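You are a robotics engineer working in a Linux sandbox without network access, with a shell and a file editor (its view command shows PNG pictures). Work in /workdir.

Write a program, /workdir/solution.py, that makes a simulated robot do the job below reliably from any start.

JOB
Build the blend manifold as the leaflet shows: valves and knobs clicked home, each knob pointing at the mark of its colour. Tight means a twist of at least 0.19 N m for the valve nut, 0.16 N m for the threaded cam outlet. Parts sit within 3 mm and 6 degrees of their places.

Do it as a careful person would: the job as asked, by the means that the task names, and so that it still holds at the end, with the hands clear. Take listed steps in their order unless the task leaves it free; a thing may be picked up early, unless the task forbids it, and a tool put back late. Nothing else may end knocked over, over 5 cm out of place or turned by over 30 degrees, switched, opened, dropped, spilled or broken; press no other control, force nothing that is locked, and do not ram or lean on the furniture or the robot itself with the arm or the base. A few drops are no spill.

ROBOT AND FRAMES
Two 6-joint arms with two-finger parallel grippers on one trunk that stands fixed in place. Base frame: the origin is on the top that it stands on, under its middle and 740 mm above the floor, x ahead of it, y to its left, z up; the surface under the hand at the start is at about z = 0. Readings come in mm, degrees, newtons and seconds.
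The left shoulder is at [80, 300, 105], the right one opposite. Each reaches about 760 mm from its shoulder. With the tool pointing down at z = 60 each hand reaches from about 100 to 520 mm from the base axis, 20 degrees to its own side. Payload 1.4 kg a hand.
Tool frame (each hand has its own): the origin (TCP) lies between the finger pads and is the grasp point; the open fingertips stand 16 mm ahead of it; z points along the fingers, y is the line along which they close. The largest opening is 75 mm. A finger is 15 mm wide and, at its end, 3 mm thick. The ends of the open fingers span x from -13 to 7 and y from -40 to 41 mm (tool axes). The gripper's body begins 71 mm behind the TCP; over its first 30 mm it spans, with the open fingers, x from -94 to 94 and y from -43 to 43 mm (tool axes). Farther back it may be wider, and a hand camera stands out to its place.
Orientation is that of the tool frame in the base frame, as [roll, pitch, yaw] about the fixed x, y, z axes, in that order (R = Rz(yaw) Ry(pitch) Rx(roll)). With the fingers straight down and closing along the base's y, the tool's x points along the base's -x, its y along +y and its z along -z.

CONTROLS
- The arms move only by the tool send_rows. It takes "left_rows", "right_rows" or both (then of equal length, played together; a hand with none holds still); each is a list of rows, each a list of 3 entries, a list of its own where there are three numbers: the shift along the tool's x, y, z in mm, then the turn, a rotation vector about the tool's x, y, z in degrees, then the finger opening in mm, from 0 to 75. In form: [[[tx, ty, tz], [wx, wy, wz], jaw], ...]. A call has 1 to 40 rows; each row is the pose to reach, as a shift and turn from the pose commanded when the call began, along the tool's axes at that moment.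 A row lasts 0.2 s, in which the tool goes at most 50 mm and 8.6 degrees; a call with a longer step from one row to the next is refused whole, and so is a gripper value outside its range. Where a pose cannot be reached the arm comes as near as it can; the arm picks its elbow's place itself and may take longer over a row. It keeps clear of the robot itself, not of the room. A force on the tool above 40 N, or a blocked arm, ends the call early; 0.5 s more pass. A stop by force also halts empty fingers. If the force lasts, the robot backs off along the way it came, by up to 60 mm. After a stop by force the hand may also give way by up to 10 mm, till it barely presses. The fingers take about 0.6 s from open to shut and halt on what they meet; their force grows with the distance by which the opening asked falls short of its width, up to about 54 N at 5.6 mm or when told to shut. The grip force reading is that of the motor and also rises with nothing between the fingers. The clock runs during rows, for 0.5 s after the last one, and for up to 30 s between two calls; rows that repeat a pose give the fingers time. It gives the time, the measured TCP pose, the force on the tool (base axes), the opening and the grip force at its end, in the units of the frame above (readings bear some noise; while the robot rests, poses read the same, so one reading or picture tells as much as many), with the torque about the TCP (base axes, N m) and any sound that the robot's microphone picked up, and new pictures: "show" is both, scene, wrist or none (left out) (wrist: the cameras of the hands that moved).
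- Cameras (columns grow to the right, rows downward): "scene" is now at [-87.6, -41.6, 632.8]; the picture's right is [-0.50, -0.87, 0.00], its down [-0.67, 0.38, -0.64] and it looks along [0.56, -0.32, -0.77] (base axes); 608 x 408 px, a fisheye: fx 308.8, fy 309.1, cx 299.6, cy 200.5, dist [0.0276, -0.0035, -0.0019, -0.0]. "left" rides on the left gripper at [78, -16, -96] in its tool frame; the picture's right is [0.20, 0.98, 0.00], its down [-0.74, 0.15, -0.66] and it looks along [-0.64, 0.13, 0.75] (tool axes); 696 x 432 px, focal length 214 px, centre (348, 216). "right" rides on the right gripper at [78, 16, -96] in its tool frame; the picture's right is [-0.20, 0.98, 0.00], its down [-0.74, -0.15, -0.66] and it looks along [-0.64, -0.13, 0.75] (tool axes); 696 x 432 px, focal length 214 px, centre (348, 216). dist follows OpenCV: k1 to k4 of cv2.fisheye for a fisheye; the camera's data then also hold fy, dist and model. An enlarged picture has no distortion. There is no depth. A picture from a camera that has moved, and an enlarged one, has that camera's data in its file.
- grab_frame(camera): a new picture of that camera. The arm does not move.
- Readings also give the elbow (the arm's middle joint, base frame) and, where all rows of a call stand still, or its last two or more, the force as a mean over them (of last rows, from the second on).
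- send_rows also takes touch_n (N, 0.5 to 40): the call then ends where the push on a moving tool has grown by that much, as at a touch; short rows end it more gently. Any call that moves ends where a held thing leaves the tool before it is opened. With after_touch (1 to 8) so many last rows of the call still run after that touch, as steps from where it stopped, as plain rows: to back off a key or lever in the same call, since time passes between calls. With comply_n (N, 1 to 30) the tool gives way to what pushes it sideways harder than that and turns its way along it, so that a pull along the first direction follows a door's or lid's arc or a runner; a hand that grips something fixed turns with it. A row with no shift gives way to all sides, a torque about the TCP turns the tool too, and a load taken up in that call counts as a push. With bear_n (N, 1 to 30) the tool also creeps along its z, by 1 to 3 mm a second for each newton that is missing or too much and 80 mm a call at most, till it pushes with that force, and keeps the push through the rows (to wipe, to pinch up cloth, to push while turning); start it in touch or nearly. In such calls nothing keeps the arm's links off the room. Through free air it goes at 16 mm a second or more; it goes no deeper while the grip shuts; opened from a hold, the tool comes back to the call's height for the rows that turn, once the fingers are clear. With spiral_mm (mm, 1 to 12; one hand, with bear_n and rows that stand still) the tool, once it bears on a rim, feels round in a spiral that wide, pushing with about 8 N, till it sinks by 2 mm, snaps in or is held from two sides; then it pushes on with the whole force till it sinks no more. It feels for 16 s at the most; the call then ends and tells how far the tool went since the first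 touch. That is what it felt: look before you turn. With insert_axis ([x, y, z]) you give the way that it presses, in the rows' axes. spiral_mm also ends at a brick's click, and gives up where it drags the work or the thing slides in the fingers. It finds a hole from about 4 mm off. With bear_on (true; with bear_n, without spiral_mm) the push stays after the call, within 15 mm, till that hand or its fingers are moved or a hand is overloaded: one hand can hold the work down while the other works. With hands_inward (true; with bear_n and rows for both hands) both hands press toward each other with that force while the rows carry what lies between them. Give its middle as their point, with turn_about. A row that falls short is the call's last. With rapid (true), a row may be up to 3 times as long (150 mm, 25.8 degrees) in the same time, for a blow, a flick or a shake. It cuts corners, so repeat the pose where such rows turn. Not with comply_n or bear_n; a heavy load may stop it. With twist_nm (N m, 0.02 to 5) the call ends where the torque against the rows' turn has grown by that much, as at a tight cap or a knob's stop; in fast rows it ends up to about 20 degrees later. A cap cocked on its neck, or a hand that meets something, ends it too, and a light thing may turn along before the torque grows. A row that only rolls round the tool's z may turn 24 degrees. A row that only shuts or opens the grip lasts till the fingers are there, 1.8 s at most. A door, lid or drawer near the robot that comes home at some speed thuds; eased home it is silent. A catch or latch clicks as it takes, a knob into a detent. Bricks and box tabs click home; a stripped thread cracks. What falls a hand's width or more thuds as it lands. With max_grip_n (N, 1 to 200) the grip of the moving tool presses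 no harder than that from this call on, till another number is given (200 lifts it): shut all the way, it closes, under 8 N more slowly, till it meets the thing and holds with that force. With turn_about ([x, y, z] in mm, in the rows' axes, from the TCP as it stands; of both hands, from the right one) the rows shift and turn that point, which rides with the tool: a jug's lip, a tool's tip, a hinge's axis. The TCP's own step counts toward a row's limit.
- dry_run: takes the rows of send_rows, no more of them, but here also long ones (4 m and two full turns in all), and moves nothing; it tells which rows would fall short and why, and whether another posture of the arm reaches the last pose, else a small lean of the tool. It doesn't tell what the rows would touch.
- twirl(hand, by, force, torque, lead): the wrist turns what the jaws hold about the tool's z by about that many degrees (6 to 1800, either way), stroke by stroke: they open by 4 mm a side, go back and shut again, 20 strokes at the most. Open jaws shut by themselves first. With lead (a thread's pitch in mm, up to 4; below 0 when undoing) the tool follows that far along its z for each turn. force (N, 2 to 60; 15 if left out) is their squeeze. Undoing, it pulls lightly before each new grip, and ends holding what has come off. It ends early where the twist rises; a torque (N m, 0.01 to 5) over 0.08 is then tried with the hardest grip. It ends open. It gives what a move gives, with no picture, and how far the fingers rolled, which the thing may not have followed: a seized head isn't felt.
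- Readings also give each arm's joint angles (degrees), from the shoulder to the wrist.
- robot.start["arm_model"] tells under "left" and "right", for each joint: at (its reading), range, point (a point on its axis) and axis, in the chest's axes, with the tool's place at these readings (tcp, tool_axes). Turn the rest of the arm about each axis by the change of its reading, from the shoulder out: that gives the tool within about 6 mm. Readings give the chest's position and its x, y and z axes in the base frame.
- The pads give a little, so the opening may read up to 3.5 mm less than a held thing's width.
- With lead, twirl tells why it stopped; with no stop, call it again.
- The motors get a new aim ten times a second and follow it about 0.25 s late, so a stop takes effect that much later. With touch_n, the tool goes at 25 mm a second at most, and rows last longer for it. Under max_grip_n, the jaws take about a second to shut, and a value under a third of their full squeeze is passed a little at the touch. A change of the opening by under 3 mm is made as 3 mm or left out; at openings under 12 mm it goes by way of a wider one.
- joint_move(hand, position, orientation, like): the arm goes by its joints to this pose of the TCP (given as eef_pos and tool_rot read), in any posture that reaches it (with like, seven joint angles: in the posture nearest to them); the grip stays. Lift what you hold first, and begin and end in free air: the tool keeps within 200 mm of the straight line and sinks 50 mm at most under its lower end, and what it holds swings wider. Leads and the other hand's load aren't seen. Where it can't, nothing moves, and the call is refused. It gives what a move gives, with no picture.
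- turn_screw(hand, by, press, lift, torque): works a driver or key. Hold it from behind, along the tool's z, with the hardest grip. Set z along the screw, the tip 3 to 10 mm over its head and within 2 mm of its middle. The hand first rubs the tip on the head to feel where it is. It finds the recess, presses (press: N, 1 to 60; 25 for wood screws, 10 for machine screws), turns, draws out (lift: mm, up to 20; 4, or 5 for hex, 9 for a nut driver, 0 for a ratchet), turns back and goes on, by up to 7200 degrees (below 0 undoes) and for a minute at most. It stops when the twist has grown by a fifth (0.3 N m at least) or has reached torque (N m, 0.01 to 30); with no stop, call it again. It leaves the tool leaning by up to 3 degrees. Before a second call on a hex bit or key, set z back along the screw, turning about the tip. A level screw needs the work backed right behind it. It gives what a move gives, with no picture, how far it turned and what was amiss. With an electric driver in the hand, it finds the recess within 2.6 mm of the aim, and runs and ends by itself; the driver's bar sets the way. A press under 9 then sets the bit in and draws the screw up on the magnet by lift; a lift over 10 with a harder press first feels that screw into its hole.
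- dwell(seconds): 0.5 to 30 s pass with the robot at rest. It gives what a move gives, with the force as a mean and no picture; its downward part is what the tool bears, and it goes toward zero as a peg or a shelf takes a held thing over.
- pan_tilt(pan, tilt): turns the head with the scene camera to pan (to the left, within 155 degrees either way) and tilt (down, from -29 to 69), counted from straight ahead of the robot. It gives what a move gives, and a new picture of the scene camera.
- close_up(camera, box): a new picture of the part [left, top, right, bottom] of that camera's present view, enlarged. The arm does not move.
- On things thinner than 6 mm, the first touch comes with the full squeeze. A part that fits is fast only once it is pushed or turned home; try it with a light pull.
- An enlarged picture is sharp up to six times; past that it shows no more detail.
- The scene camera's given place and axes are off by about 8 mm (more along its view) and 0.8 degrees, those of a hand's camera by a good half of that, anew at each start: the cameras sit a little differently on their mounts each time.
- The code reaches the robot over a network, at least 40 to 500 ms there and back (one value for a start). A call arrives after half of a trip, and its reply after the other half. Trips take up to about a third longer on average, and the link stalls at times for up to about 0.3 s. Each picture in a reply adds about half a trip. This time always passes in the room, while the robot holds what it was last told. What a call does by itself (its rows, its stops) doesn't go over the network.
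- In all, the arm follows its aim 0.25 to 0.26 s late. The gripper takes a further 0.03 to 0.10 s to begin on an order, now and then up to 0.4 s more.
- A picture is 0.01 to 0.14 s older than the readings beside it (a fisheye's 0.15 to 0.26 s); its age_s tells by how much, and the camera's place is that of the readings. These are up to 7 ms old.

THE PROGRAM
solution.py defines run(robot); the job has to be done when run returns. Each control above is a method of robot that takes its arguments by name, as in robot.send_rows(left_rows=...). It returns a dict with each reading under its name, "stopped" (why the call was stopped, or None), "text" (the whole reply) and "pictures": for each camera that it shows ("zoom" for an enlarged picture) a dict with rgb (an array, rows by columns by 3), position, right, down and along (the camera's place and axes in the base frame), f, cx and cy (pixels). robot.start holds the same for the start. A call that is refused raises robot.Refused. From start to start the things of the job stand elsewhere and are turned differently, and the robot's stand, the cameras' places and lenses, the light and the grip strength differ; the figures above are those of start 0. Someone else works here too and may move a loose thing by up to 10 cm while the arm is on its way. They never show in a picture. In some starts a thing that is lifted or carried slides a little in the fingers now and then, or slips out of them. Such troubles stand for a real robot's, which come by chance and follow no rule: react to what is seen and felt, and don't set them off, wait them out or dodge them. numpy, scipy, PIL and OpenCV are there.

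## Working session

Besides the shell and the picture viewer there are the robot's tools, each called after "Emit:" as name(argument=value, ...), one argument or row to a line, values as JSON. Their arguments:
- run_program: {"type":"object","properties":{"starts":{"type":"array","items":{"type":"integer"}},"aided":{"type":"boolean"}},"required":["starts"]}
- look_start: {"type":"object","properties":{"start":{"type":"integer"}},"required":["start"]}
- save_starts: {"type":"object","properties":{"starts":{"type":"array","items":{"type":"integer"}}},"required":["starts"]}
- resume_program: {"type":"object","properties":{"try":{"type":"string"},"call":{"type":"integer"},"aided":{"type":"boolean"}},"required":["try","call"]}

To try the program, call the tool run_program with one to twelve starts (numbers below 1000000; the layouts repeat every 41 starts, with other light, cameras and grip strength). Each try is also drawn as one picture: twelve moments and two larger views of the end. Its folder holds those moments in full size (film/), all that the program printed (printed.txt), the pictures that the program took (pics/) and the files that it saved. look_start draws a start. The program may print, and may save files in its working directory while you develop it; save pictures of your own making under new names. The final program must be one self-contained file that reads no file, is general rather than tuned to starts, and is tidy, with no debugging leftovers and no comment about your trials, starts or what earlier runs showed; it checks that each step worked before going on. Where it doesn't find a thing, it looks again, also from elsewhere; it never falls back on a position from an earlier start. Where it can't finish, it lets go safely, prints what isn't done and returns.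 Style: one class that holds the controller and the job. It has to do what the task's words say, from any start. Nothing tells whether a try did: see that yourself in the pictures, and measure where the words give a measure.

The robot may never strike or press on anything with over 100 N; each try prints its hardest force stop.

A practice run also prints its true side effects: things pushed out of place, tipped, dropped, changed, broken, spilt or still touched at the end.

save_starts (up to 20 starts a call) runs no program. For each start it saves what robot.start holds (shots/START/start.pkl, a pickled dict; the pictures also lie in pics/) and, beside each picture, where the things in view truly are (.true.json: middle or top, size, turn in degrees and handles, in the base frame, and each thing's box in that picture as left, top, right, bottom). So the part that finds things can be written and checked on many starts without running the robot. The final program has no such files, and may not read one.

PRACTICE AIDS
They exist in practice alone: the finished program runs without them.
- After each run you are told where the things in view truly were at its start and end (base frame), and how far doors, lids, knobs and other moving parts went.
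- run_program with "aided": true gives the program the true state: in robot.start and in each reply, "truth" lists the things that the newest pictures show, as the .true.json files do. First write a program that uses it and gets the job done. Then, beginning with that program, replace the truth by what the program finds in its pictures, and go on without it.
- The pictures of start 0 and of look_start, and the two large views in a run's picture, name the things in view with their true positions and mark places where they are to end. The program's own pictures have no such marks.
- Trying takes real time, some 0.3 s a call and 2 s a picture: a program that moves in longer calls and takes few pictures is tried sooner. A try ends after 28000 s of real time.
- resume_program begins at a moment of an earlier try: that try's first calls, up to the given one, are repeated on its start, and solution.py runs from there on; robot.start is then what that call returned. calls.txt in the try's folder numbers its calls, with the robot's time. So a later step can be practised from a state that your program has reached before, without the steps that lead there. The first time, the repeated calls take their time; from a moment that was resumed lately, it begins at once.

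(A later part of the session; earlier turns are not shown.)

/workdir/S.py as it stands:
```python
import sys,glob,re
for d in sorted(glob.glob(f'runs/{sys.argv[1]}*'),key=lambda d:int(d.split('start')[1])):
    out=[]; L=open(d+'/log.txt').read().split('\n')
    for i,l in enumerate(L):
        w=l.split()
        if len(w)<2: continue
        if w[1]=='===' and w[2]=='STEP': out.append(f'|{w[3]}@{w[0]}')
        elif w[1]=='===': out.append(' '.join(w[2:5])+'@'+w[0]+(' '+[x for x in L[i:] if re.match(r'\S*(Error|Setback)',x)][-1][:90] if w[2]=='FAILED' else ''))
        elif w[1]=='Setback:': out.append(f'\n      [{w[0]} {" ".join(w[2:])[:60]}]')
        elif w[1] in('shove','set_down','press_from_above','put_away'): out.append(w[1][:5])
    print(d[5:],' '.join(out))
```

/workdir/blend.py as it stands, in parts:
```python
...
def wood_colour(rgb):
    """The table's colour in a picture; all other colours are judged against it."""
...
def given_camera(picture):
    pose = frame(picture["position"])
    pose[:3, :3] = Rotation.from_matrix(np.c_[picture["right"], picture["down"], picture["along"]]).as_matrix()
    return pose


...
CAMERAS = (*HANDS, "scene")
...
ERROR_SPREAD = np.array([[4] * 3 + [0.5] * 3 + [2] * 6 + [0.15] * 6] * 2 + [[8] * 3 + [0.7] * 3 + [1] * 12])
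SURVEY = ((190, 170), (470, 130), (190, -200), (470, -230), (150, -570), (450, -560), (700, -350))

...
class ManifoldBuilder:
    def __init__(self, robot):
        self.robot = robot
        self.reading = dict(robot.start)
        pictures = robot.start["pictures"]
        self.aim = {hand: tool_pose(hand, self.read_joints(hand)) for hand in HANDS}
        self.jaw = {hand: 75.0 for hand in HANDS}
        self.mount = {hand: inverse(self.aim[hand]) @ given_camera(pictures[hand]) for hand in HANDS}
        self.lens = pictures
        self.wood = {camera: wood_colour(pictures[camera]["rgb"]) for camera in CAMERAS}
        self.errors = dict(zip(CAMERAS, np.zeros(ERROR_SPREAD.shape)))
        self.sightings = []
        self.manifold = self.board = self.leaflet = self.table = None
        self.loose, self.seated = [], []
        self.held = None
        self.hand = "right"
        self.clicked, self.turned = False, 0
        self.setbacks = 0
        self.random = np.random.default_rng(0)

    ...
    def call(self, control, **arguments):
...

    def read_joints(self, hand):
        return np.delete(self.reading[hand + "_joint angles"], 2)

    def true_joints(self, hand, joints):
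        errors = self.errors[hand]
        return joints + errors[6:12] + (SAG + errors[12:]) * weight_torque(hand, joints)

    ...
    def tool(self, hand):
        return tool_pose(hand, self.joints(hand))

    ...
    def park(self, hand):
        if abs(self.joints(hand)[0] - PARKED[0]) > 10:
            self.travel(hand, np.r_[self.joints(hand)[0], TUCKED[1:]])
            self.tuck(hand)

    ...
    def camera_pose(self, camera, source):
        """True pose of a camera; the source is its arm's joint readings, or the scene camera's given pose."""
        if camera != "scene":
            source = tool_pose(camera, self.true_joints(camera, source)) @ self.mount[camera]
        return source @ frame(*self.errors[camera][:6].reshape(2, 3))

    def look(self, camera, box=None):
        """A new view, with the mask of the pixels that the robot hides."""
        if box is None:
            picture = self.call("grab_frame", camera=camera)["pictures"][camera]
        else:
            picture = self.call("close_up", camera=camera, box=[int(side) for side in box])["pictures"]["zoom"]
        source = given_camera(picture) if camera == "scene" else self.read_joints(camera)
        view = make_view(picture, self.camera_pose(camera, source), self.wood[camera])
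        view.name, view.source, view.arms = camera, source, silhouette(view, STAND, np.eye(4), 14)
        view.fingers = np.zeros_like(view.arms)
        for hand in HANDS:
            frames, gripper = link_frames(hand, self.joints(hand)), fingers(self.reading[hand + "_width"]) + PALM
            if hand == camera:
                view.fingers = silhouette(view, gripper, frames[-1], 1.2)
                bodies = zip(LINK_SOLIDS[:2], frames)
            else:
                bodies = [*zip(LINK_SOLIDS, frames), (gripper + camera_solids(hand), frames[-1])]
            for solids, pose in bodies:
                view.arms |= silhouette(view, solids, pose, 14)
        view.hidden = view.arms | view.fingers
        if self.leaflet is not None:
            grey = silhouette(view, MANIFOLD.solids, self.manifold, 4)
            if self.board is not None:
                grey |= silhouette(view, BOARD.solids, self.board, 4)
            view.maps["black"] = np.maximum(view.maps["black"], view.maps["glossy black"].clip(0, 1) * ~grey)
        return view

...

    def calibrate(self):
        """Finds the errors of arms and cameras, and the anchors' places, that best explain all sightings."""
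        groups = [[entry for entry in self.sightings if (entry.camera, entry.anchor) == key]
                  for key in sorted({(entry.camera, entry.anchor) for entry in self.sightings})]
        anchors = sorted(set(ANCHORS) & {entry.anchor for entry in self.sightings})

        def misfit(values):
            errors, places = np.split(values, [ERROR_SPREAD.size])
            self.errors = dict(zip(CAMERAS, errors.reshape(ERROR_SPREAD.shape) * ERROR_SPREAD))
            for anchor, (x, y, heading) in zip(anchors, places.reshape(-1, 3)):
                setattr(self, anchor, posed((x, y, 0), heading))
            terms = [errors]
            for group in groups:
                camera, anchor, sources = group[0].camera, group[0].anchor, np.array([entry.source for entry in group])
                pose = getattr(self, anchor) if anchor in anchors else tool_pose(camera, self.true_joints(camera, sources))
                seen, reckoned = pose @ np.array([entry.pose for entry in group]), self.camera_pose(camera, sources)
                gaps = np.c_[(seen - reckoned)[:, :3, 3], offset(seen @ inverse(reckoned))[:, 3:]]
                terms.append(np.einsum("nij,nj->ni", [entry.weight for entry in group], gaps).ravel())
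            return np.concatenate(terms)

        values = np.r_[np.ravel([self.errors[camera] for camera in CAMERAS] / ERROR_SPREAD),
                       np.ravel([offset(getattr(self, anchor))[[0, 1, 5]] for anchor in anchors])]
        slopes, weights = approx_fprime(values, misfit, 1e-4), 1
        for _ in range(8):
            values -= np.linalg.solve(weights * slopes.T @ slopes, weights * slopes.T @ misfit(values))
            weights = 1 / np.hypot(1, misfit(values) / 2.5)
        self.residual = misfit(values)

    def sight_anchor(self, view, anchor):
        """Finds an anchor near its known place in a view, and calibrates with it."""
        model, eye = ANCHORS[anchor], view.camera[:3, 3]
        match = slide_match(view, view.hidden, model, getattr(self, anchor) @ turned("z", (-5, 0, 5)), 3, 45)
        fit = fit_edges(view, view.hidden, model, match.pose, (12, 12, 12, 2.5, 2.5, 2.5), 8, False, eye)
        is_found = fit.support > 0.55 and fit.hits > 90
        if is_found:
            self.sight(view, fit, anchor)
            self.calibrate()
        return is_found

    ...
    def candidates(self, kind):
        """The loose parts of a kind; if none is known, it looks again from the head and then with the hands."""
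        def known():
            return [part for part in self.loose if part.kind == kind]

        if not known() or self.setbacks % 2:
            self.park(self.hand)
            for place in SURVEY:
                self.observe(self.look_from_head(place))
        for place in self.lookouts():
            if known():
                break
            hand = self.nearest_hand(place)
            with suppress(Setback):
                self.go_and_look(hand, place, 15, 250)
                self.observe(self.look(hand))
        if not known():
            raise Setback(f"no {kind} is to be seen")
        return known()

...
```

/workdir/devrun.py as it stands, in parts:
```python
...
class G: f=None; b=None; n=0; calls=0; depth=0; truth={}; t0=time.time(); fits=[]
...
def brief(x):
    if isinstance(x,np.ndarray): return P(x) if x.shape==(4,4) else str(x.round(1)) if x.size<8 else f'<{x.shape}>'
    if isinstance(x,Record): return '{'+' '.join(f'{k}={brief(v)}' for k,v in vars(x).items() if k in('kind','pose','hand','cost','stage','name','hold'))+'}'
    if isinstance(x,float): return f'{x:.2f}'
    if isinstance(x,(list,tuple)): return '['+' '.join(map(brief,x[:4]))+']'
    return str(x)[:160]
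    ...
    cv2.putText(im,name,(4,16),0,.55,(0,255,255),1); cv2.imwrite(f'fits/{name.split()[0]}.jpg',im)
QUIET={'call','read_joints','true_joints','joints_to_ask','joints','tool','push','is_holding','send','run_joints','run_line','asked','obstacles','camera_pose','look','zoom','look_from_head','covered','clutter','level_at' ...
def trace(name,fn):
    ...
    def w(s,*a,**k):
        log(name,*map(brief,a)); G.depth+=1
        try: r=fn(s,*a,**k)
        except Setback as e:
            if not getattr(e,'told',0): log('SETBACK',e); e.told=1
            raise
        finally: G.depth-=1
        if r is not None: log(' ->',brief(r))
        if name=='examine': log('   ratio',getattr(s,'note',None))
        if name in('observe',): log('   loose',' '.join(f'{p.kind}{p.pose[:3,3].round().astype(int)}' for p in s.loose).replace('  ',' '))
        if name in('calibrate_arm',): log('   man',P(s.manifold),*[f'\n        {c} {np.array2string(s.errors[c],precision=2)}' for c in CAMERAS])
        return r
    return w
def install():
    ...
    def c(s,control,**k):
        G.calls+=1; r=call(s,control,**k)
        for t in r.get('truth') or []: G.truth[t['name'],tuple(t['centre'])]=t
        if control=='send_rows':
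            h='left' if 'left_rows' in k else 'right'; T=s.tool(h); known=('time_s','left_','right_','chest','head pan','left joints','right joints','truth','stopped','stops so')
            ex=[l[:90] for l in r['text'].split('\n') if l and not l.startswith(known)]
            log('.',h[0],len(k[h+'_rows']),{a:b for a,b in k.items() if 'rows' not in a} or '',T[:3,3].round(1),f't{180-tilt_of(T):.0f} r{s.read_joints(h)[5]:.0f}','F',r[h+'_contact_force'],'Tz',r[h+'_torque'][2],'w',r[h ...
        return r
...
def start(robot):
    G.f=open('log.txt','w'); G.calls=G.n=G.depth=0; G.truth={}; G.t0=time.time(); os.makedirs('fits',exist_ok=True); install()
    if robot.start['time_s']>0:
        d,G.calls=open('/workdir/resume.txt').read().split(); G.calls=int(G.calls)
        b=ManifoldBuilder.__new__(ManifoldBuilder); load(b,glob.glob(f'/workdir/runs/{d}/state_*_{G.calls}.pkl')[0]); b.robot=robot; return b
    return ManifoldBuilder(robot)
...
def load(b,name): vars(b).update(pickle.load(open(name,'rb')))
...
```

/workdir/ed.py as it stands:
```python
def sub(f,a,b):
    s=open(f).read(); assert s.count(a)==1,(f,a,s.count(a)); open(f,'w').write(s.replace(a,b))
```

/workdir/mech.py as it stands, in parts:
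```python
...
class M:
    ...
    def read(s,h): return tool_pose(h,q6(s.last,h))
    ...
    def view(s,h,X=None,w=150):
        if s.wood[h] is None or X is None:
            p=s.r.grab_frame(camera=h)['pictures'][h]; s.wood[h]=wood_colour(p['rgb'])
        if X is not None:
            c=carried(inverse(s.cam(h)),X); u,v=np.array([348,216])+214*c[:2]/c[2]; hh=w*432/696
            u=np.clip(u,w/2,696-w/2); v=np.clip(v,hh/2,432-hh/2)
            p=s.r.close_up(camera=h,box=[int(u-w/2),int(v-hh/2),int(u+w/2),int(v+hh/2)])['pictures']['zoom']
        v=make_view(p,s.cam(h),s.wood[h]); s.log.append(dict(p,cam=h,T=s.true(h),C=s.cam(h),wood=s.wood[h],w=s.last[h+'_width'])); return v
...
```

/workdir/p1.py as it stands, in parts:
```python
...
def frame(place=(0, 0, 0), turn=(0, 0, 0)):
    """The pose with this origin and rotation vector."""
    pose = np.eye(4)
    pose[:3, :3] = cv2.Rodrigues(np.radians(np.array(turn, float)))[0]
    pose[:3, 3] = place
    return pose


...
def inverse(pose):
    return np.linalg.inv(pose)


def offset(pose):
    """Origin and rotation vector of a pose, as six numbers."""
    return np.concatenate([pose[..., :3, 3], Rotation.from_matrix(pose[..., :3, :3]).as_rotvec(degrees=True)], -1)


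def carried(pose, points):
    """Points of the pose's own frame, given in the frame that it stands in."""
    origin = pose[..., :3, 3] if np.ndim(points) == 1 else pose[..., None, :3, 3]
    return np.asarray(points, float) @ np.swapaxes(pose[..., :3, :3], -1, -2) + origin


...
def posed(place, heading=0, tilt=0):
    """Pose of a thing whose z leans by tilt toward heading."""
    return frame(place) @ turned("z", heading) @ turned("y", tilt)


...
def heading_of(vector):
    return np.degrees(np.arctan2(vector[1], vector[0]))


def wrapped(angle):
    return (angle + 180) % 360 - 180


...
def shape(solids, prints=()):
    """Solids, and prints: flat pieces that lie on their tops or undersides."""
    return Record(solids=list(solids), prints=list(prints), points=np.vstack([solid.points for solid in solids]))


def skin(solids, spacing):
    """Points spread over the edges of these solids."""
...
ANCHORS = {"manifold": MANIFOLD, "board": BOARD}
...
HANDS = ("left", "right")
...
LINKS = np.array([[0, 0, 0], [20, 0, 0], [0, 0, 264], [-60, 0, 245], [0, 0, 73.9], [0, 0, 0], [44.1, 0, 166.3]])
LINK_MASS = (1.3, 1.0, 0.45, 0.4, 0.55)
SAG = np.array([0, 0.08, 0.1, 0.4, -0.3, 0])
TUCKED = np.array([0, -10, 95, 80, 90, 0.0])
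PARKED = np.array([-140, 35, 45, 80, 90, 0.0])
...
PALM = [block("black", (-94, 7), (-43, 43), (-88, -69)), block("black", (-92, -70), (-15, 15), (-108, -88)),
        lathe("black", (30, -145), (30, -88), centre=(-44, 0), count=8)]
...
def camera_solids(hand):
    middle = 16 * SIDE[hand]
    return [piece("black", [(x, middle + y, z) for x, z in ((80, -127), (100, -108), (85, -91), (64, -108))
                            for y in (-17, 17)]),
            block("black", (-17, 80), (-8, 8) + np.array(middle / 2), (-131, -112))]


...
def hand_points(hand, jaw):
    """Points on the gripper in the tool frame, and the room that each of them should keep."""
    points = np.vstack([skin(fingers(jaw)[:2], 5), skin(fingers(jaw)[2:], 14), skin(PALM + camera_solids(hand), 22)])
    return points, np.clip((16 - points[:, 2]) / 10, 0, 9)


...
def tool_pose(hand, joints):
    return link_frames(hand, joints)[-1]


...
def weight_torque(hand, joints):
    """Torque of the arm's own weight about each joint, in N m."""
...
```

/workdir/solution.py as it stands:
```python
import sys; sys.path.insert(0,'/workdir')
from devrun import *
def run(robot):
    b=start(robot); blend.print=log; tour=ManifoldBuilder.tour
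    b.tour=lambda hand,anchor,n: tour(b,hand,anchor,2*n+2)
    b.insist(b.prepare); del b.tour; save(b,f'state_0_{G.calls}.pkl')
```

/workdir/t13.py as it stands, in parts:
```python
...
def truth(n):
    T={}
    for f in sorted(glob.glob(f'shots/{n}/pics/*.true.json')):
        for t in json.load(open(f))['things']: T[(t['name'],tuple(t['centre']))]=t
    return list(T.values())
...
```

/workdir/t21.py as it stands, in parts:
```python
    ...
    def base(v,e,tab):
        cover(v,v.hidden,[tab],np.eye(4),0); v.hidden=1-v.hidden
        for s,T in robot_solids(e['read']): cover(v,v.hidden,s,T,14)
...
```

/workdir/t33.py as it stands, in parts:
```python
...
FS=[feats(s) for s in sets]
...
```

```bash
cd /workdir && sed -i '/^rand=dict(base); rand.update(a_board0/,$d' t35.py && cat >> t35.py <<'E'
rand=dict(base); rand.update(a_board0=.5,a_board1=.5,a_board5=.4,l04=1.5,l03=.5,l00=6,l01=6,l02=2,off0=.7,off1=.5,off2=.5,sag1=.02,sag2=.05,sag3=.05,sag4=.05)
for s,F in zip(sets,FS):
    J=np.array([F[k]*v for k,v in rand.items()]).T; r=s.r.ravel()+sum(F[k]*v for k,v in dict(sag1=.04,sag2=.06,sag3=.355,sag4=.5,sgn3=.11,a_manifold4=.46).items())
    M=np.linalg.inv(np.eye(J.shape[1])+J.T@J); u=-M@J.T@r*np.array(list(rand.values())); sd=np.sqrt(np.diag(M))*np.array(list(rand.values()))
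    U=dict(zip(rand,zip(u,sd))); print(s.name.ljust(13),*[f'{k} {U[k][0]:5.2f}±{U[k][1]:.1f}' for k in('l04','l03','l00','l01','l02','off0','off1','off2')])
E
python t35.py; python - <<'E'
import pickle
S=pickle.load(open('/workdir/shots/1/start.pkl','rb')); print(S['arm_model']['left'] if 'arm_model' in S else S.keys())
E
```

```text
start1left    l04 -0.25±0.1 l03 -0.10±0.1 l00 -0.92±1.5 l01 -7.70±1.7 l02 -1.92±0.9 off0  0.60±0.3 off1 -0.06±0.2 off2 -0.58±0.3
start1right   l04  0.02±0.1 l03 -0.18±0.1 l00 -13.93±2.1 l01 -8.08±1.7 l02 -0.65±1.0 off0  0.25±0.3 off1 -0.40±0.1 off2 -0.44±0.3
start13left   l04 -0.76±0.1 l03  0.48±0.1 l00  1.67±1.5 l01  3.16±0.8 l02 -1.37±0.9 off0 -0.33±0.3 off1  0.26±0.1 off2 -0.34±0.2
start13right  l04 -0.98±0.1 l03 -0.09±0.1 l00 -9.93±2.1 l01  0.36±0.9 l02  0.26±1.0 off0  0.41±0.3 off1  0.54±0.1 off2 -0.01±0.3
start15left   l04 -0.90±0.1 l03  0.10±0.1 l00 -12.52±1.7 l01 -0.43±1.1 l02 -0.44±0.8 off0 -0.17±0.3 off1  0.30±0.2 off2  0.04±0.3
start15right  l04 -0.47±0.1 l03 -0.22±0.1 l00  0.87±2.0 l01 -3.88±1.1 l02  0.03±0.8 off0  0.07±0.3 off1  0.24±0.1 off2 -0.19±0.3
start3left    l04 -0.60±0.1 l03  0.29±0.1 l00 -0.14±0.9 l01  4.97±1.6 l02 -2.32±0.8 off0 -0.18±0.3 off1  0.21±0.1 off2 -0.66±0.2
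start3right   l04 -0.50±0.1 l03 -0.31±0.1 l00 -5.84±2.6 l01 -2.26±1.6 l02 -1.98±0.9 off0 -0.98±0.3 off1 -0.16±0.1 off2 -0.26±0.3
start7left    l04 -0.58±0.1 l03  0.33±0.1 l00  2.55±1.3 l01 -1.83±1.0 l02 -1.45±0.8 off0  0.65±0.3 off1 -0.31±0.2 off2  0.10±0.3
start7right   l04 -0.41±0.1 l03  0.11±0.1 l00  5.44±2.3 l01  0.19±1.0 l02 -1.72±0.9 off0 -0.05±0.3 off1 -0.02±0.1 off2 -0.07±0.3
start9left    l04 -0.75±0.1 l03  0.07±0.1 l00 -4.93±1.0 l01 -5.46±1.9 l02 -1.54±0.9 off0  0.36±0.3 off1  0.33±0.1 off2 -0.49±0.2
start9right   l04 -0.62±0.1 l03 -0.09±0.1 l00  7.93±2.5 l01 -4.76±1.8 l02 -1.57±0.9 off0 -0.44±0.3 off1  0.18±0.2 off2  0.31±0.3
{'at': [0.26, 24.99, 0.0, 71.69, 83.08, 89.92, 0.52], 'range': [[-148.0, 173.0], [-88.0, 118.0], [0.0, 0.0], [2.0, 175.0], [-88.0, 88.0], [2.0, 178.0], [-118.0, 118.0]], 'point': [[60.0, 300.0, -40.9], [80.0, 299.9, 0.0], [80.0, 299.9, 0.0], [191.5, 299.4, 239.3], [441.8, 298.2, 270.4], [481.7, 298.1, 196.6], [442.3, 298.2, 161.1]], 'axis': [[0.0, 0.0, -1.0], [0.0046, 1.0, 0.0], [0.0, 0.0, 0.0], [0.0046, 1.0, 0.0], [0.0046, 1.0, 0.0], [1.0, -0.0046, 0.0043], [-0.0043, 0.0015, 1.0]], 'slides': [False, False, False, False, False, False, False], 'tcp': [398.9, 297.8, 29.9], 'tool_axes': [[-1.0, -0.0045, -0.0043], [-0.0045, 1.0, -0.0015], [0.0043, -0.0015, -1.0]]}
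```

```bash
cd /workdir && mkdir -p bak5 && cp p[0-9].py devrun.py blend.py bak5/ && cat > refac.py <<'E'
import re
from ed import sub
for f in ('p1.py','p4.py','p5.py','p6.py'):
    s=open(f).read()
    for a,b in ((r'self\.(aim|jaw|mount|errors|lens|wood)\[(hand|camera)\]',r'\2.\1'),(r'SIDE\[hand\]','hand.side'),(r'SHOULDER\[hand\]','hand.base[:3, 3]'),
                (r'self\.reading\[hand \+ "_([a-z_ ]+)"\]',r'self.read(hand, "\1")'),(r'\bin HANDS\b','in self.hands'),(r'hand != self\.hand','hand is not self.hand')):
        s=re.sub(a,b,s)
    open(f,'w').write(s)
E
python refac.py; grep -n 'HANDS\|CAMERAS\|SIDE\b\|SHOULDER\|"scene"\|"left"\|"right"\|hand ==\|== hand\|hand +\|view.name\|camera ==\|camera !=\|self.errors\|self.lens\|camera_solids\|hand_points\|{hand}' p[0-9].py | cut -c1-170
```

```text
p1.py:196:HANDS = ("left", "right")
p1.py:197:SIDE = {"left": -1, "right": 1}
p1.py:198:SHOULDER = {"left": np.array([60.0, 300.0, 105.0]), "right": np.array([60.0, -300.0, 105.0])}
p1.py:228:def camera_solids(hand):
p1.py:236:def hand_points(hand, jaw):
p1.py:238:    points = np.vstack([skin(fingers(jaw)[:2], 5), skin(fingers(jaw)[2:], 14), skin(PALM + camera_solids(hand), 22)])
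p2.py:64:    pose[:3, :3] = Rotation.from_matrix(np.c_[picture["right"], picture["down"], picture["along"]]).as_matrix()
p4.py:51:    frames, (points, margins) = link_frames(hand, joints), hand_points(hand, round(jaw))
p5.py:5:CAMERAS = (*HANDS, "scene")
p5.py:23:        self.lens = pictures
p5.py:24:        self.wood = {camera: wood_colour(pictures[camera]["rgb"]) for camera in CAMERAS}
p5.py:25:        self.errors = dict(zip(CAMERAS, np.zeros(ERROR_SPREAD.shape)))
p5.py:30:        self.hand = "right"
p5.py:77:            arguments = {hand + "_rows": [[row[:3].tolist(), row[3:].tolist(), float(hand.jaw)] for row in rows]}
p5.py:87:            if self.held and self.held.hand == hand and not self.is_holding(hand, self.held.kind):
p5.py:200:        self.park(HANDS[hand == "left"])
p5.py:209:        if camera != "scene":
p5.py:219:        source = given_camera(picture) if camera == "scene" else self.read_joints(camera)
p5.py:221:        view.name, view.source, view.arms = camera, source, silhouette(view, STAND, np.eye(4), 14)
p5.py:225:            if hand == camera:
p5.py:229:                bodies = [*zip(LINK_SOLIDS, frames), (gripper + camera_solids(hand), frames[-1])]
p5.py:251:        sight = np.r_[place[:2], 0] - self.lens["scene"]["position"]
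p5.py:253:        picture = self.call("pan_tilt", pan=float(heading_of(sight)), tilt=float(min(tilt, 68)))["pictures"]["scene"]
p5.py:256:        return self.look("scene", np.r_[middle - span / 2, middle + span / 2])
p5.py:301:        if self.board is not None and view.name in self.hands:
p5.py:353:        self.sightings.append(Record(camera=view.name, source=view.source, anchor=anchor,
p5.py:364:            self.errors = dict(zip(CAMERAS, errors.reshape(ERROR_SPREAD.shape) * ERROR_SPREAD))
p5.py:376:        values = np.r_[np.ravel([camera.errors for camera in CAMERAS] / ERROR_SPREAD),
p5.py:428:            raise Setback(f"the {hand} camera does not make out the manifold")
p5.py:434:        view.camera = self.camera_pose("scene", view.source)
p5.py:472:        self.park("left")
p6.py:47:        return Record(part=part, hand=HANDS[best // len(holds)], hold=holds[best % len(holds)], stage=stage, cost=costs[best])
p6.py:56:        return min(HANDS, key=lambda hand: max(distance(place, hand.base[:3, 3]), 480) + (hand is not self.hand))
```

```bash
cd /workdir && cat > refac2.py <<'E'
from ed import sub
sub('p1.py','''HANDS = ("left", "right")
SIDE = {"left": -1, "right": 1}
SHOULDER = {"left": np.array([60.0, 300.0, 105.0]), "right": np.array([60.0, -300.0, 105.0])}
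''','''SIDES = {"left": -1, "right": 1}
SHOULDERS = {"left": (60, 300, 105), "right": (60, -300, 105)}
''')
sub('p1.py','SAG = np.array([0, 0.08, 0.1, 0.4, -0.3, 0])\n','SAG = np.array([0, 0.045, 0.04, 0.37, 0.15, 0])\nPLAY = np.array([0, 0, 0, 0.11, 0.18, 0])\n')
sub('p1.py','''def camera_solids(hand):
    middle = 16 * hand.side''','''def camera_solids(side):
    middle = 16 * side''')
sub('p1.py','def hand_points(hand, jaw):','def hand_points(side, jaw):')
sub('p1.py','skin(PALM + camera_solids(hand), 22)','skin(PALM + camera_solids(side), 22)')
sub('p1.py','pose, frames = frame(hand.base[:3, 3]), []','pose, frames = hand.base, []')
sub('p1.py','''    side, axes = hand.side, poses[..., :3, :3]
    wrist = poses[..., :3, 3] - axes @ LINKS[6] - hand.base[:3, 3]
''','''    poses = inverse(hand.base) @ poses
    side, axes = hand.side, poses[..., :3, :3]
    wrist = poses[..., :3, 3] - axes @ LINKS[6]
''')
sub('p4.py','hand_points(hand, round(jaw))','hand_points(hand.side, round(jaw))')
s=open('p5.py').read()
a=s.index('CAMERAS = '); b=s.index('SURVEY =')
s=s[:a]+'''# Doubt about each camera's errors: its mount and its base (shift, turn), then its arm's joint offsets and sag.
ERROR_SPREAD = np.array(2 * [[(3, 3, 6, 0.3, 0.3, 0.3), (6, 6, 2, 0.3, 0.7, 0.3), (0.7, 0.4, 0.4, 2, 2, 3), (0.05,) * 6]]
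                        + [[(6, 6, 14, 0.7, 0.7, 0.7), (2, 2, 1, 0.2, 0.2, 0.2), (1,) * 6, (1,) * 6]])
'''+s[b:]
a=s.index('        pictures = robot.start["pictures"]'); b=s.index('        self.sightings = []')
s=s[:a]+'''        self.hands = [Record(name=name, side=side, root=frame(SHOULDERS[name]), jaw=75.0) for name, side in SIDES.items()]
        self.head = Record(name="scene", root=np.eye(4))
        self.cameras = [*self.hands, self.head]
        for camera in self.cameras:
            camera.lens = robot.start["pictures"][camera.name]
            camera.wood = wood_colour(camera.lens["rgb"])
            camera.base, camera.errors = camera.root, np.zeros(ERROR_SPREAD.shape[1:])
        for hand in self.hands:
            hand.aim = tool_pose(hand, self.read_joints(hand))
            hand.mount = inverse(hand.aim) @ given_camera(hand.lens)
'''+s[b:]
a=s.index('    def calibrate(self):'); b=s.index('    def sight_anchor(')
s=s[:a]+'''    def calibrate(self):
        """Finds the errors of arms and cameras, and the anchors' places, that best explain all sightings."""
        groups = [group for camera in self.cameras for anchor in (*ANCHORS, "fingers")
                  if (group := [entry for entry in self.sightings if entry.camera is camera and entry.anchor == anchor])]
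        anchors = sorted(set(ANCHORS) & {entry.anchor for entry in self.sightings})

        def misfit(values):
            errors, places = np.split(values, [ERROR_SPREAD.size])
            for camera, own in zip(self.cameras, errors.reshape(ERROR_SPREAD.shape) * ERROR_SPREAD):
                camera.errors, camera.base = own, camera.root @ frame(*own[1].reshape(2, 3))
            terms, poses = [errors], {}
            for anchor, (x, y, heading, *slant) in zip(anchors, places.reshape(-1, 5)):
                setattr(self, anchor, posed((x, y, 0), heading))
                poses[anchor] = getattr(self, anchor) @ frame(turn=(*slant, 0))
                terms.append(np.divide(slant, (0.1, 0.4) if anchor == "manifold" else 0.1))
            for group in groups:
                camera, anchor, sources = group[0].camera, group[0].anchor, np.array([entry.source for entry in group])
                pose = poses[anchor] if anchor in poses else tool_pose(camera, self.true_joints(camera, sources))
                seen, reckoned = pose @ np.array([entry.pose for entry in group]), self.camera_pose(camera, sources)
                gaps = np.c_[(seen - reckoned)[:, :3, 3], offset(seen @ inverse(reckoned))[:, 3:]]
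                terms.append(np.einsum("nij,nj->ni", [entry.weight for entry in group], gaps).ravel())
            return np.concatenate(terms)

        aims = [inverse(hand.base) @ hand.aim for hand in self.hands]
        values = np.r_[np.ravel([camera.errors for camera in self.cameras] / ERROR_SPREAD),
                       np.ravel([(*offset(getattr(self, anchor))[[0, 1, 5]], 0, 0) for anchor in anchors])]
        slopes, weights = approx_fprime(values, misfit, 1e-4), 1
        for _ in range(8):
            values -= np.linalg.solve(weights * slopes.T @ slopes, weights * slopes.T @ misfit(values))
            weights = 1 / np.hypot(1, misfit(values) / 2.5)
        for hand, aim in zip(self.hands, aims):
            hand.aim = hand.base @ aim

'''+s[b:]
open('p5.py','w').write(s)
f='p5.py'
sub(f,'self.hand = "right"','self.hand = self.hands[1]')
sub(f,'''    def read_joints(self, hand):''','''    def read(self, hand, name):
        return self.reading[f"{hand.name}_{name}"]

    def read_joints(self, hand):''')
sub(f,'''        errors = hand.errors
        return joints + errors[6:12] + (SAG + errors[12:]) * weight_torque(hand, joints)''','''        torque = weight_torque(hand, joints)
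        return joints + hand.errors[2] + (SAG + hand.errors[3]) * torque + PLAY * np.tanh(torque / 0.1)''')
sub(f,'{hand + "_rows":','{hand.name + "_rows":')
sub(f,'self.held.hand == hand','self.held.hand is hand')
sub(f,'self.park(HANDS[hand == "left"])','self.park(self.hands[hand is self.hands[0]])')
sub(f,'''        if camera != "scene":
            source = tool_pose(camera, self.true_joints(camera, source)) @ camera.mount
        return source @ frame(*camera.errors[:6].reshape(2, 3))''','''        if camera is self.head:
            pose = camera.base @ source
        else:
            pose = tool_pose(camera, self.true_joints(camera, source)) @ camera.mount
        return pose @ frame(*camera.errors[0].reshape(2, 3))''')
sub(f,'self.call("grab_frame", camera=camera)["pictures"][camera]','self.call("grab_frame", camera=camera.name)["pictures"][camera.name]')
sub(f,'self.call("close_up", camera=camera,','self.call("close_up", camera=camera.name,')
sub(f,'if camera == "scene" else','if camera is self.head else')
sub(f,'view.name, view.source','view.owner, view.source')
sub(f,'if hand == camera:','if hand is camera:')
sub(f,'camera_solids(hand)','camera_solids(hand.side)')
sub(f,'self.lens["scene"]["position"]','self.head.lens["position"]')
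sub(f,'self.look("scene", ','self.look(self.head, ')
sub(f,'view.name in self.hands','view.owner is not self.head')
sub(f,'Record(camera=view.name,','Record(camera=view.owner,')
sub(f,'the {hand} camera','the {hand.name} camera')
sub(f,'self.camera_pose("scene", ','self.camera_pose(self.head, ')
sub(f,'self.park("left")','self.park(self.hand)')
f='p6.py'
sub(f,'hand=HANDS[best','hand=self.hands[best')
sub(f,'min(HANDS, key','min(self.hands, key')
f='devrun.py'
sub(f,"    if isinstance(x,Record): return","    if isinstance(x,Record) and hasattr(x,'root'): return x.name\n    if isinstance(x,Record): return")
sub(f,"*[f'\\n        {c} {np.array2string(s.errors[c],precision=2)}' for c in CAMERAS]","*[f'\\n        {c.name} {np.array2string(c.errors.ravel(),precision=2)}' for c in s.cameras]")
sub(f,"h='left' if 'left_rows' in k else 'right'; T=s.tool(h);","h='left' if 'left_rows' in k else 'right'; H=s.hands[h=='right']; T=s.tool(H);")
sub(f,"s.read_joints(h)[5]","s.read_joints(H)[5]")
sub(f,"QUIET={'call',","QUIET={'call','read',")
E
python refac2.py && sh build.sh && python -m pyflakes blend.py 2>&1 | head; grep -n 'HANDS\|CAMERAS' blend.py | head
cat > t36.py <<'E'
import glob,pickle,sys
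from devrun import *
from t13 import truth
for d in sorted(glob.glob('runs/038_*')):
    S=pickle.load(open(glob.glob(d+'/state_0_*.pkl')[0],'rb')); n=int(d.split('start')[1])
    st=pickle.load(open(f'shots/{n}/start.pkl','rb')); b=ManifoldBuilder(Record(start=st)); b.manifold=S['manifold']; b.board=S['board']
    C={c.name:c for c in b.cameras}
    b.sightings=[Record(**{**vars(e),'camera':C[e.camera]}) for e in S['sightings']]
    t=time.time(); b.calibrate(); t=time.time()-t; b.calibrate()
    tb=[t for t in truth(n) if 'board' in t['name']][0]
    print(n,round(t,2),'board err',(b.board[:2,3]-tb['centre'][:2]).round(1),round(wrapped(heading_of(b.board[:3,0])-tb['yaw']-90),1),'head',b.head.errors[:2].ravel().round(1).tolist())
    for h in b.hands:
        g=[]
        for e in b.sightings:
            if e.camera is h and e.anchor in ANCHORS:
                anchor=getattr(b,e.anchor); rk=b.camera_pose(h,e.source); p=np.array([0,0,46. if e.anchor=='manifold' else 9])
                g.append(carried(rk@inverse(e.pose),p)-carried(anchor,p))
        g=np.array(g); print('   ',h.name,'rms',np.sqrt((g**2).mean(0)).round(2).tolist(),'max',abs(g).max(0),'base',h.errors[1].round(1).tolist())
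E
python t36.py
```

```text
python3.13: No module named pyflakes
1 0.36 board err [6.3 9.1] 0.5 head [-2.6, 1.5, 18.1, -0.4, -0.1, -0.3, 0.2, 0.2, -0.1, -0.0, 0.1, 0.0]
    left rms [0.99, 0.6, 0.52] max [2.78 1.29 1.11] base [3.5, -0.6, -0.6, -0.2, -0.4, -0.0]
    right rms [0.59, 0.67, 0.29] max [0.87 1.23 0.55] base [-5.6, -1.3, -0.1, -0.0, -0.1, 0.1]
13 0.38 board err [ 0.3 -0.9] -0.0 head [-9.0, -2.0, 0.0, 0.2, -0.1, -0.2, 0.7, -0.3, 0.1, 0.0, 0.1, 0.0]
    left rms [0.8, 0.43, 0.4] max [1.73 1.16 0.97] base [2.7, 2.4, -0.0, 0.3, -0.9, 0.0]
    right rms [0.53, 0.52, 0.31] max [1.39 1.26 0.71] base [-10.5, -0.0, 0.4, -0.0, -1.1, 0.0]
15 0.39 board err [2.3 0.2] -0.5 head [-0.6, -7.7, 7.2, -0.4, 0.6, 0.2, 0.8, 0.3, 0.0, -0.1, 0.1, -0.1]
    left rms [0.63, 0.64, 0.52] max [1.47 1.75 1.37] base [-9.6, -0.0, 1.3, 0.0, -1.0, 0.0]
    right rms [0.59, 0.45, 0.34] max [1.43 1.2  1.04] base [1.3, -2.6, 0.8, -0.2, -0.5, -0.0]
3 0.42 board err [1.1 0.4] 0.7 head [-2.5, -3.6, -2.4, 0.1, -0.5, 0.2, 0.3, 0.2, 0.1, 0.0, 0.0, 0.0]
    left rms [0.59, 0.61, 0.52] max [1.38 1.71 1.44] base [-0.2, 1.9, -0.9, 0.3, -0.7, 0.1]
    right rms [0.73, 0.59, 0.57] max [1.79 1.34 1.31] base [-2.9, -3.8, -1.5, -0.2, -0.6, -0.1]
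7 0.39 board err [-1.6  0.1] 0.3 head [0.1, 2.9, 1.4, 0.1, -0.3, 0.2, -0.7, 0.3, -0.1, 0.0, 0.1, -0.0]
    left rms [0.67, 0.4, 0.5] max [1.89 0.87 1.25] base [0.6, -2.5, -0.3, 0.2, -0.7, -0.1]
    right rms [0.58, 0.48, 0.54] max [1.17 1.62 2.07] base [6.6, -0.1, -2.1, 0.2, -0.5, 0.0]
9 0.57 board err [-1.   1.1] -0.2 head [-8.6, 3.7, -0.8, -0.8, -0.5, 0.1, -0.1, 0.9, -0.1, -0.0, 0.0, 0.0]
    left rms [0.72, 0.69, 0.45] max [1.75 2.05 1.34] base [-5.6, -4.3, 0.0, 0.1, -0.8, -0.1]
    right rms [0.57, 0.57, 0.46] max [1.06 1.34 0.84] base [6.3, -4.0, -1.2, 0.1, -0.7, -0.1]
```

```bash
cd /workdir && ls runs/038_start3/pics | tail -30 | tr '\n' ' '; grep -n loose runs/038_start3/log.txt | cut -c1-200 | head -8; cat mont.py | head -20
```

```text
174_zoom.json 174_zoom.png 179_scene.json 179_scene.png 180_zoom.json 180_zoom.png 181_scene.json 181_scene.png 182_zoom.json 182_zoom.png 183_scene.json 183_scene.png 184_zoom.json 184_zoom.png 185_scene.json 185_scene.png 186_zoom.json 186_zoom.png 187_scene.json 187_scene.png 188_zoom.json 188_zoom.png 189_scene.json 189_scene.png 190_zoom.json 190_zoom.png 191_scene.json 191_scene.png 192_zoom.json 192_zoom.png 305: 161       loose valve[303 221 22] valve[471 156 14] ball[215 223  8] ball[515 200  8]
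307: 161       loose valve[308 220 19] valve[474 153 16] valve[455  7 14] ball[218 221  8] ball[517 197  8]
309: 161       loose valve[308 220 19] valve[474 153 16] valve[455  7 14] ball[218 221  8] ball[517 197  8] ball[ 197 -146  8] nut[ 227 -251  10] nut[ 386 -488  10] outlet[ 466 -234  14] yellow[ 432 -
311: 161       loose valve[308 220 19] valve[474 153 16] ball[218 221  8] ball[517 197  8] nut[ 386 -488  10] valve[452  2 16] ball[ 200 -147  8] nut[ 230 -251  10] outlet[ 469 -235  14] blue[ 506 -48
313: 161       loose valve[308 220 19] valve[474 153 16] ball[218 221  8] ball[517 197  8] valve[452  2 16] ball[ 200 -147  8] outlet[ 469 -235  14] blue[ 506 -488  10] yellow[ 434 -339  10] green[ 46
315: 161       loose valve[308 220 19] valve[474 153 16] ball[218 221  8] ball[517 197  8] valve[452  2 16] ball[ 200 -147  8] nut[ 224 -255  10] nut[ 273 -634  10] nut[ 387 -494  10] outlet[ 467 -238
317: 161       loose valve[308 220 19] valve[474 153 16] ball[218 221  8] ball[517 197  8] ball[ 200 -147  8] nut[ 224 -255  10] nut[ 273 -634  10] valve[452  0 16] nut[ 389 -493  10] outlet[ 470 -237
import sys
from PIL import Image
def mont(files,out,cols=3,size=None):
    ims=[Image.open(f).convert('RGB') for f in files]
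    if size: ims=[i.resize((size,int(i.height*size/i.width)),Image.LANCZOS) for i in ims]
    w=max(i.width for i in ims);h=max(i.height for i in ims)
    rows=(len(ims)+cols-1)//cols
    M=Image.new('RGB',(w*cols,h*rows))
    for k,i in enumerate(ims): M.paste(i,((k%cols)*w,(k//cols)*h))
    M.save(out)
if __name__=='__main__':
    mont(sys.argv[4:],sys.argv[1],int(sys.argv[2]),int(sys.argv[3]))
```

```bash
cd /workdir && cp stub_job.txt solution.py
echo ok
```

```text
ok
```

Emit:
run_program(
  starts=[0,7],
)

```text
start 0: the program ran to its end; ended at 1670 s after 790 calls; force stops 0; side effects: none; picture: runs/039_start0/film.png
truly, at the start (base frame, mm): check ball middle [476.0, 63.0, 8.0], turned -139.0 degrees; metering valve middle [304.0, 201.0, 14.0], turned 130.0 degrees; valve nut middle [337.0, -437.0, 9.0], turned 37.0 degrees; blue knob middle [281.0, -708.0, 10.0], turned 76.0 degrees; metering valve middle [411.0, 132.0, 14.0], turned -174.0 degrees; valve nut middle [423.0, -329.0, 9.0], turned 15.0 degrees; yellow knob middle [194.0, -427.0, 10.0], turned 56.0 degrees; metering valve middle [301.0, 74.0, 23.0], turned -61.0 degrees; valve nut middle [242.0, -505.0, 9.0], turned -99.0 degrees; green knob middle [340.0, -527.0, 10.0], turned 165.0 degrees; threaded cam outlet middle [391.0, 203.0, 14.0], turned 97.0 degrees; manifold parts board middle [253.0, 111.0, 9.0], turned -95.0 degrees; leaflet middle [581.0, -203.0, 133.0], turned -90.0 degrees
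truly, at the end (base frame, mm): metering valve middle [300.0, -242.0, 70.0], turned 155.0 degrees; valve nut middle [300.0, -167.0, 60.0], turned 174.0 degrees; blue knob middle [295.0, -92.0, 90.0], turned -90.0 degrees; valve nut middle [300.0, -242.0, 60.0], turned 36.0 degrees; yellow knob middle [295.0, -167.0, 90.0], turned -90.0 degrees; metering valve middle [300.0, -167.0, 70.0], turned 166.0 degrees; valve nut middle [300.0, -92.0, 60.0], turned 87.0 degrees; green knob middle [295.0, -242.0, 90.0], turned -90.0 degrees; threaded cam outlet middle [300.0, -315.0, 59.0], turned 141.0 degrees

start 7: the program ran to its end; ended at 2285 s after 996 calls; force stops 0; side effects: none; picture: runs/039_start7/film.png
truly, at the start (base frame, mm): check ball middle [403.0, 162.0, 8.0], turned -73.0 degrees; check ball middle [466.0, -106.0, 8.0], turned -56.0 degrees; metering valve middle [141.0, 192.0, 14.0], turned 13.0 degrees; valve nut middle [329.0, -581.0, 9.0], turned -74.0 degrees; blue knob middle [314.0, -666.0, 10.0], turned -123.0 degrees; metering valve middle [272.0, 113.0, 14.0], turned -173.0 degrees; valve nut middle [214.0, -605.0, 9.0], turned 63.0 degrees; yellow knob middle [419.0, -484.0, 10.0], turned -125.0 degrees; metering valve middle [291.0, 7.0, 11.0], turned 104.0 degrees; green knob middle [370.0, -414.0, 10.0], turned -108.0 degrees; threaded cam outlet middle [406.0, -90.0, 14.0], turned -130.0 degrees; leaflet middle [602.0, -236.0, 133.0], turned -90.0 degrees; manifold parts board middle [189.0, 110.0, 9.0], turned -105.0 degrees
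truly, at the end (base frame, mm): metering valve middle [300.0, -242.0, 70.0], turned 164.0 degrees; valve nut middle [300.0, -167.0, 60.0], turned 94.0 degrees; blue knob middle [295.0, -92.0, 90.0], turned -90.0 degrees; metering valve middle [300.0, -167.0, 70.0], turned 179.0 degrees; valve nut middle [300.0, -92.0, 60.0], turned -124.0 degrees; yellow knob middle [295.0, -167.0, 90.0], turned -90.0 degrees; valve nut middle [300.0, -242.0, 60.0], turned 157.0 degrees; green knob middle [296.0, -242.0, 90.0], turned -91.0 degrees; threaded cam outlet middle [300.0, -315.0, 59.0], turned 138.0 degrees
```

```bash
cd /workdir; python S.py 039
```

```text
039_start0 |0@94 |1@118 |2@141 |3@164 press |4@197 press |5@232 set_d press |6@297 |7@388 |8@483 |9@579 |10@605 |11@634 |12@659 set_d DONE real 1231@788
039_start7 |0@93 |1@116 |2@139 |3@161 set_d press |4@220 press |5@264 press |6@310 |7@400 |8@498 
      [507 the fingers met something on the way to the nut.] 
      [574 the nut does not go onto its seat.] put_a set_d |9@680 |10@706 |11@729 
      [749 the green does not go onto its seat.] put_a set_d 
      [801 the green does not go onto its seat.] put_a set_d |12@838 shove DONE real 1771@994
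```

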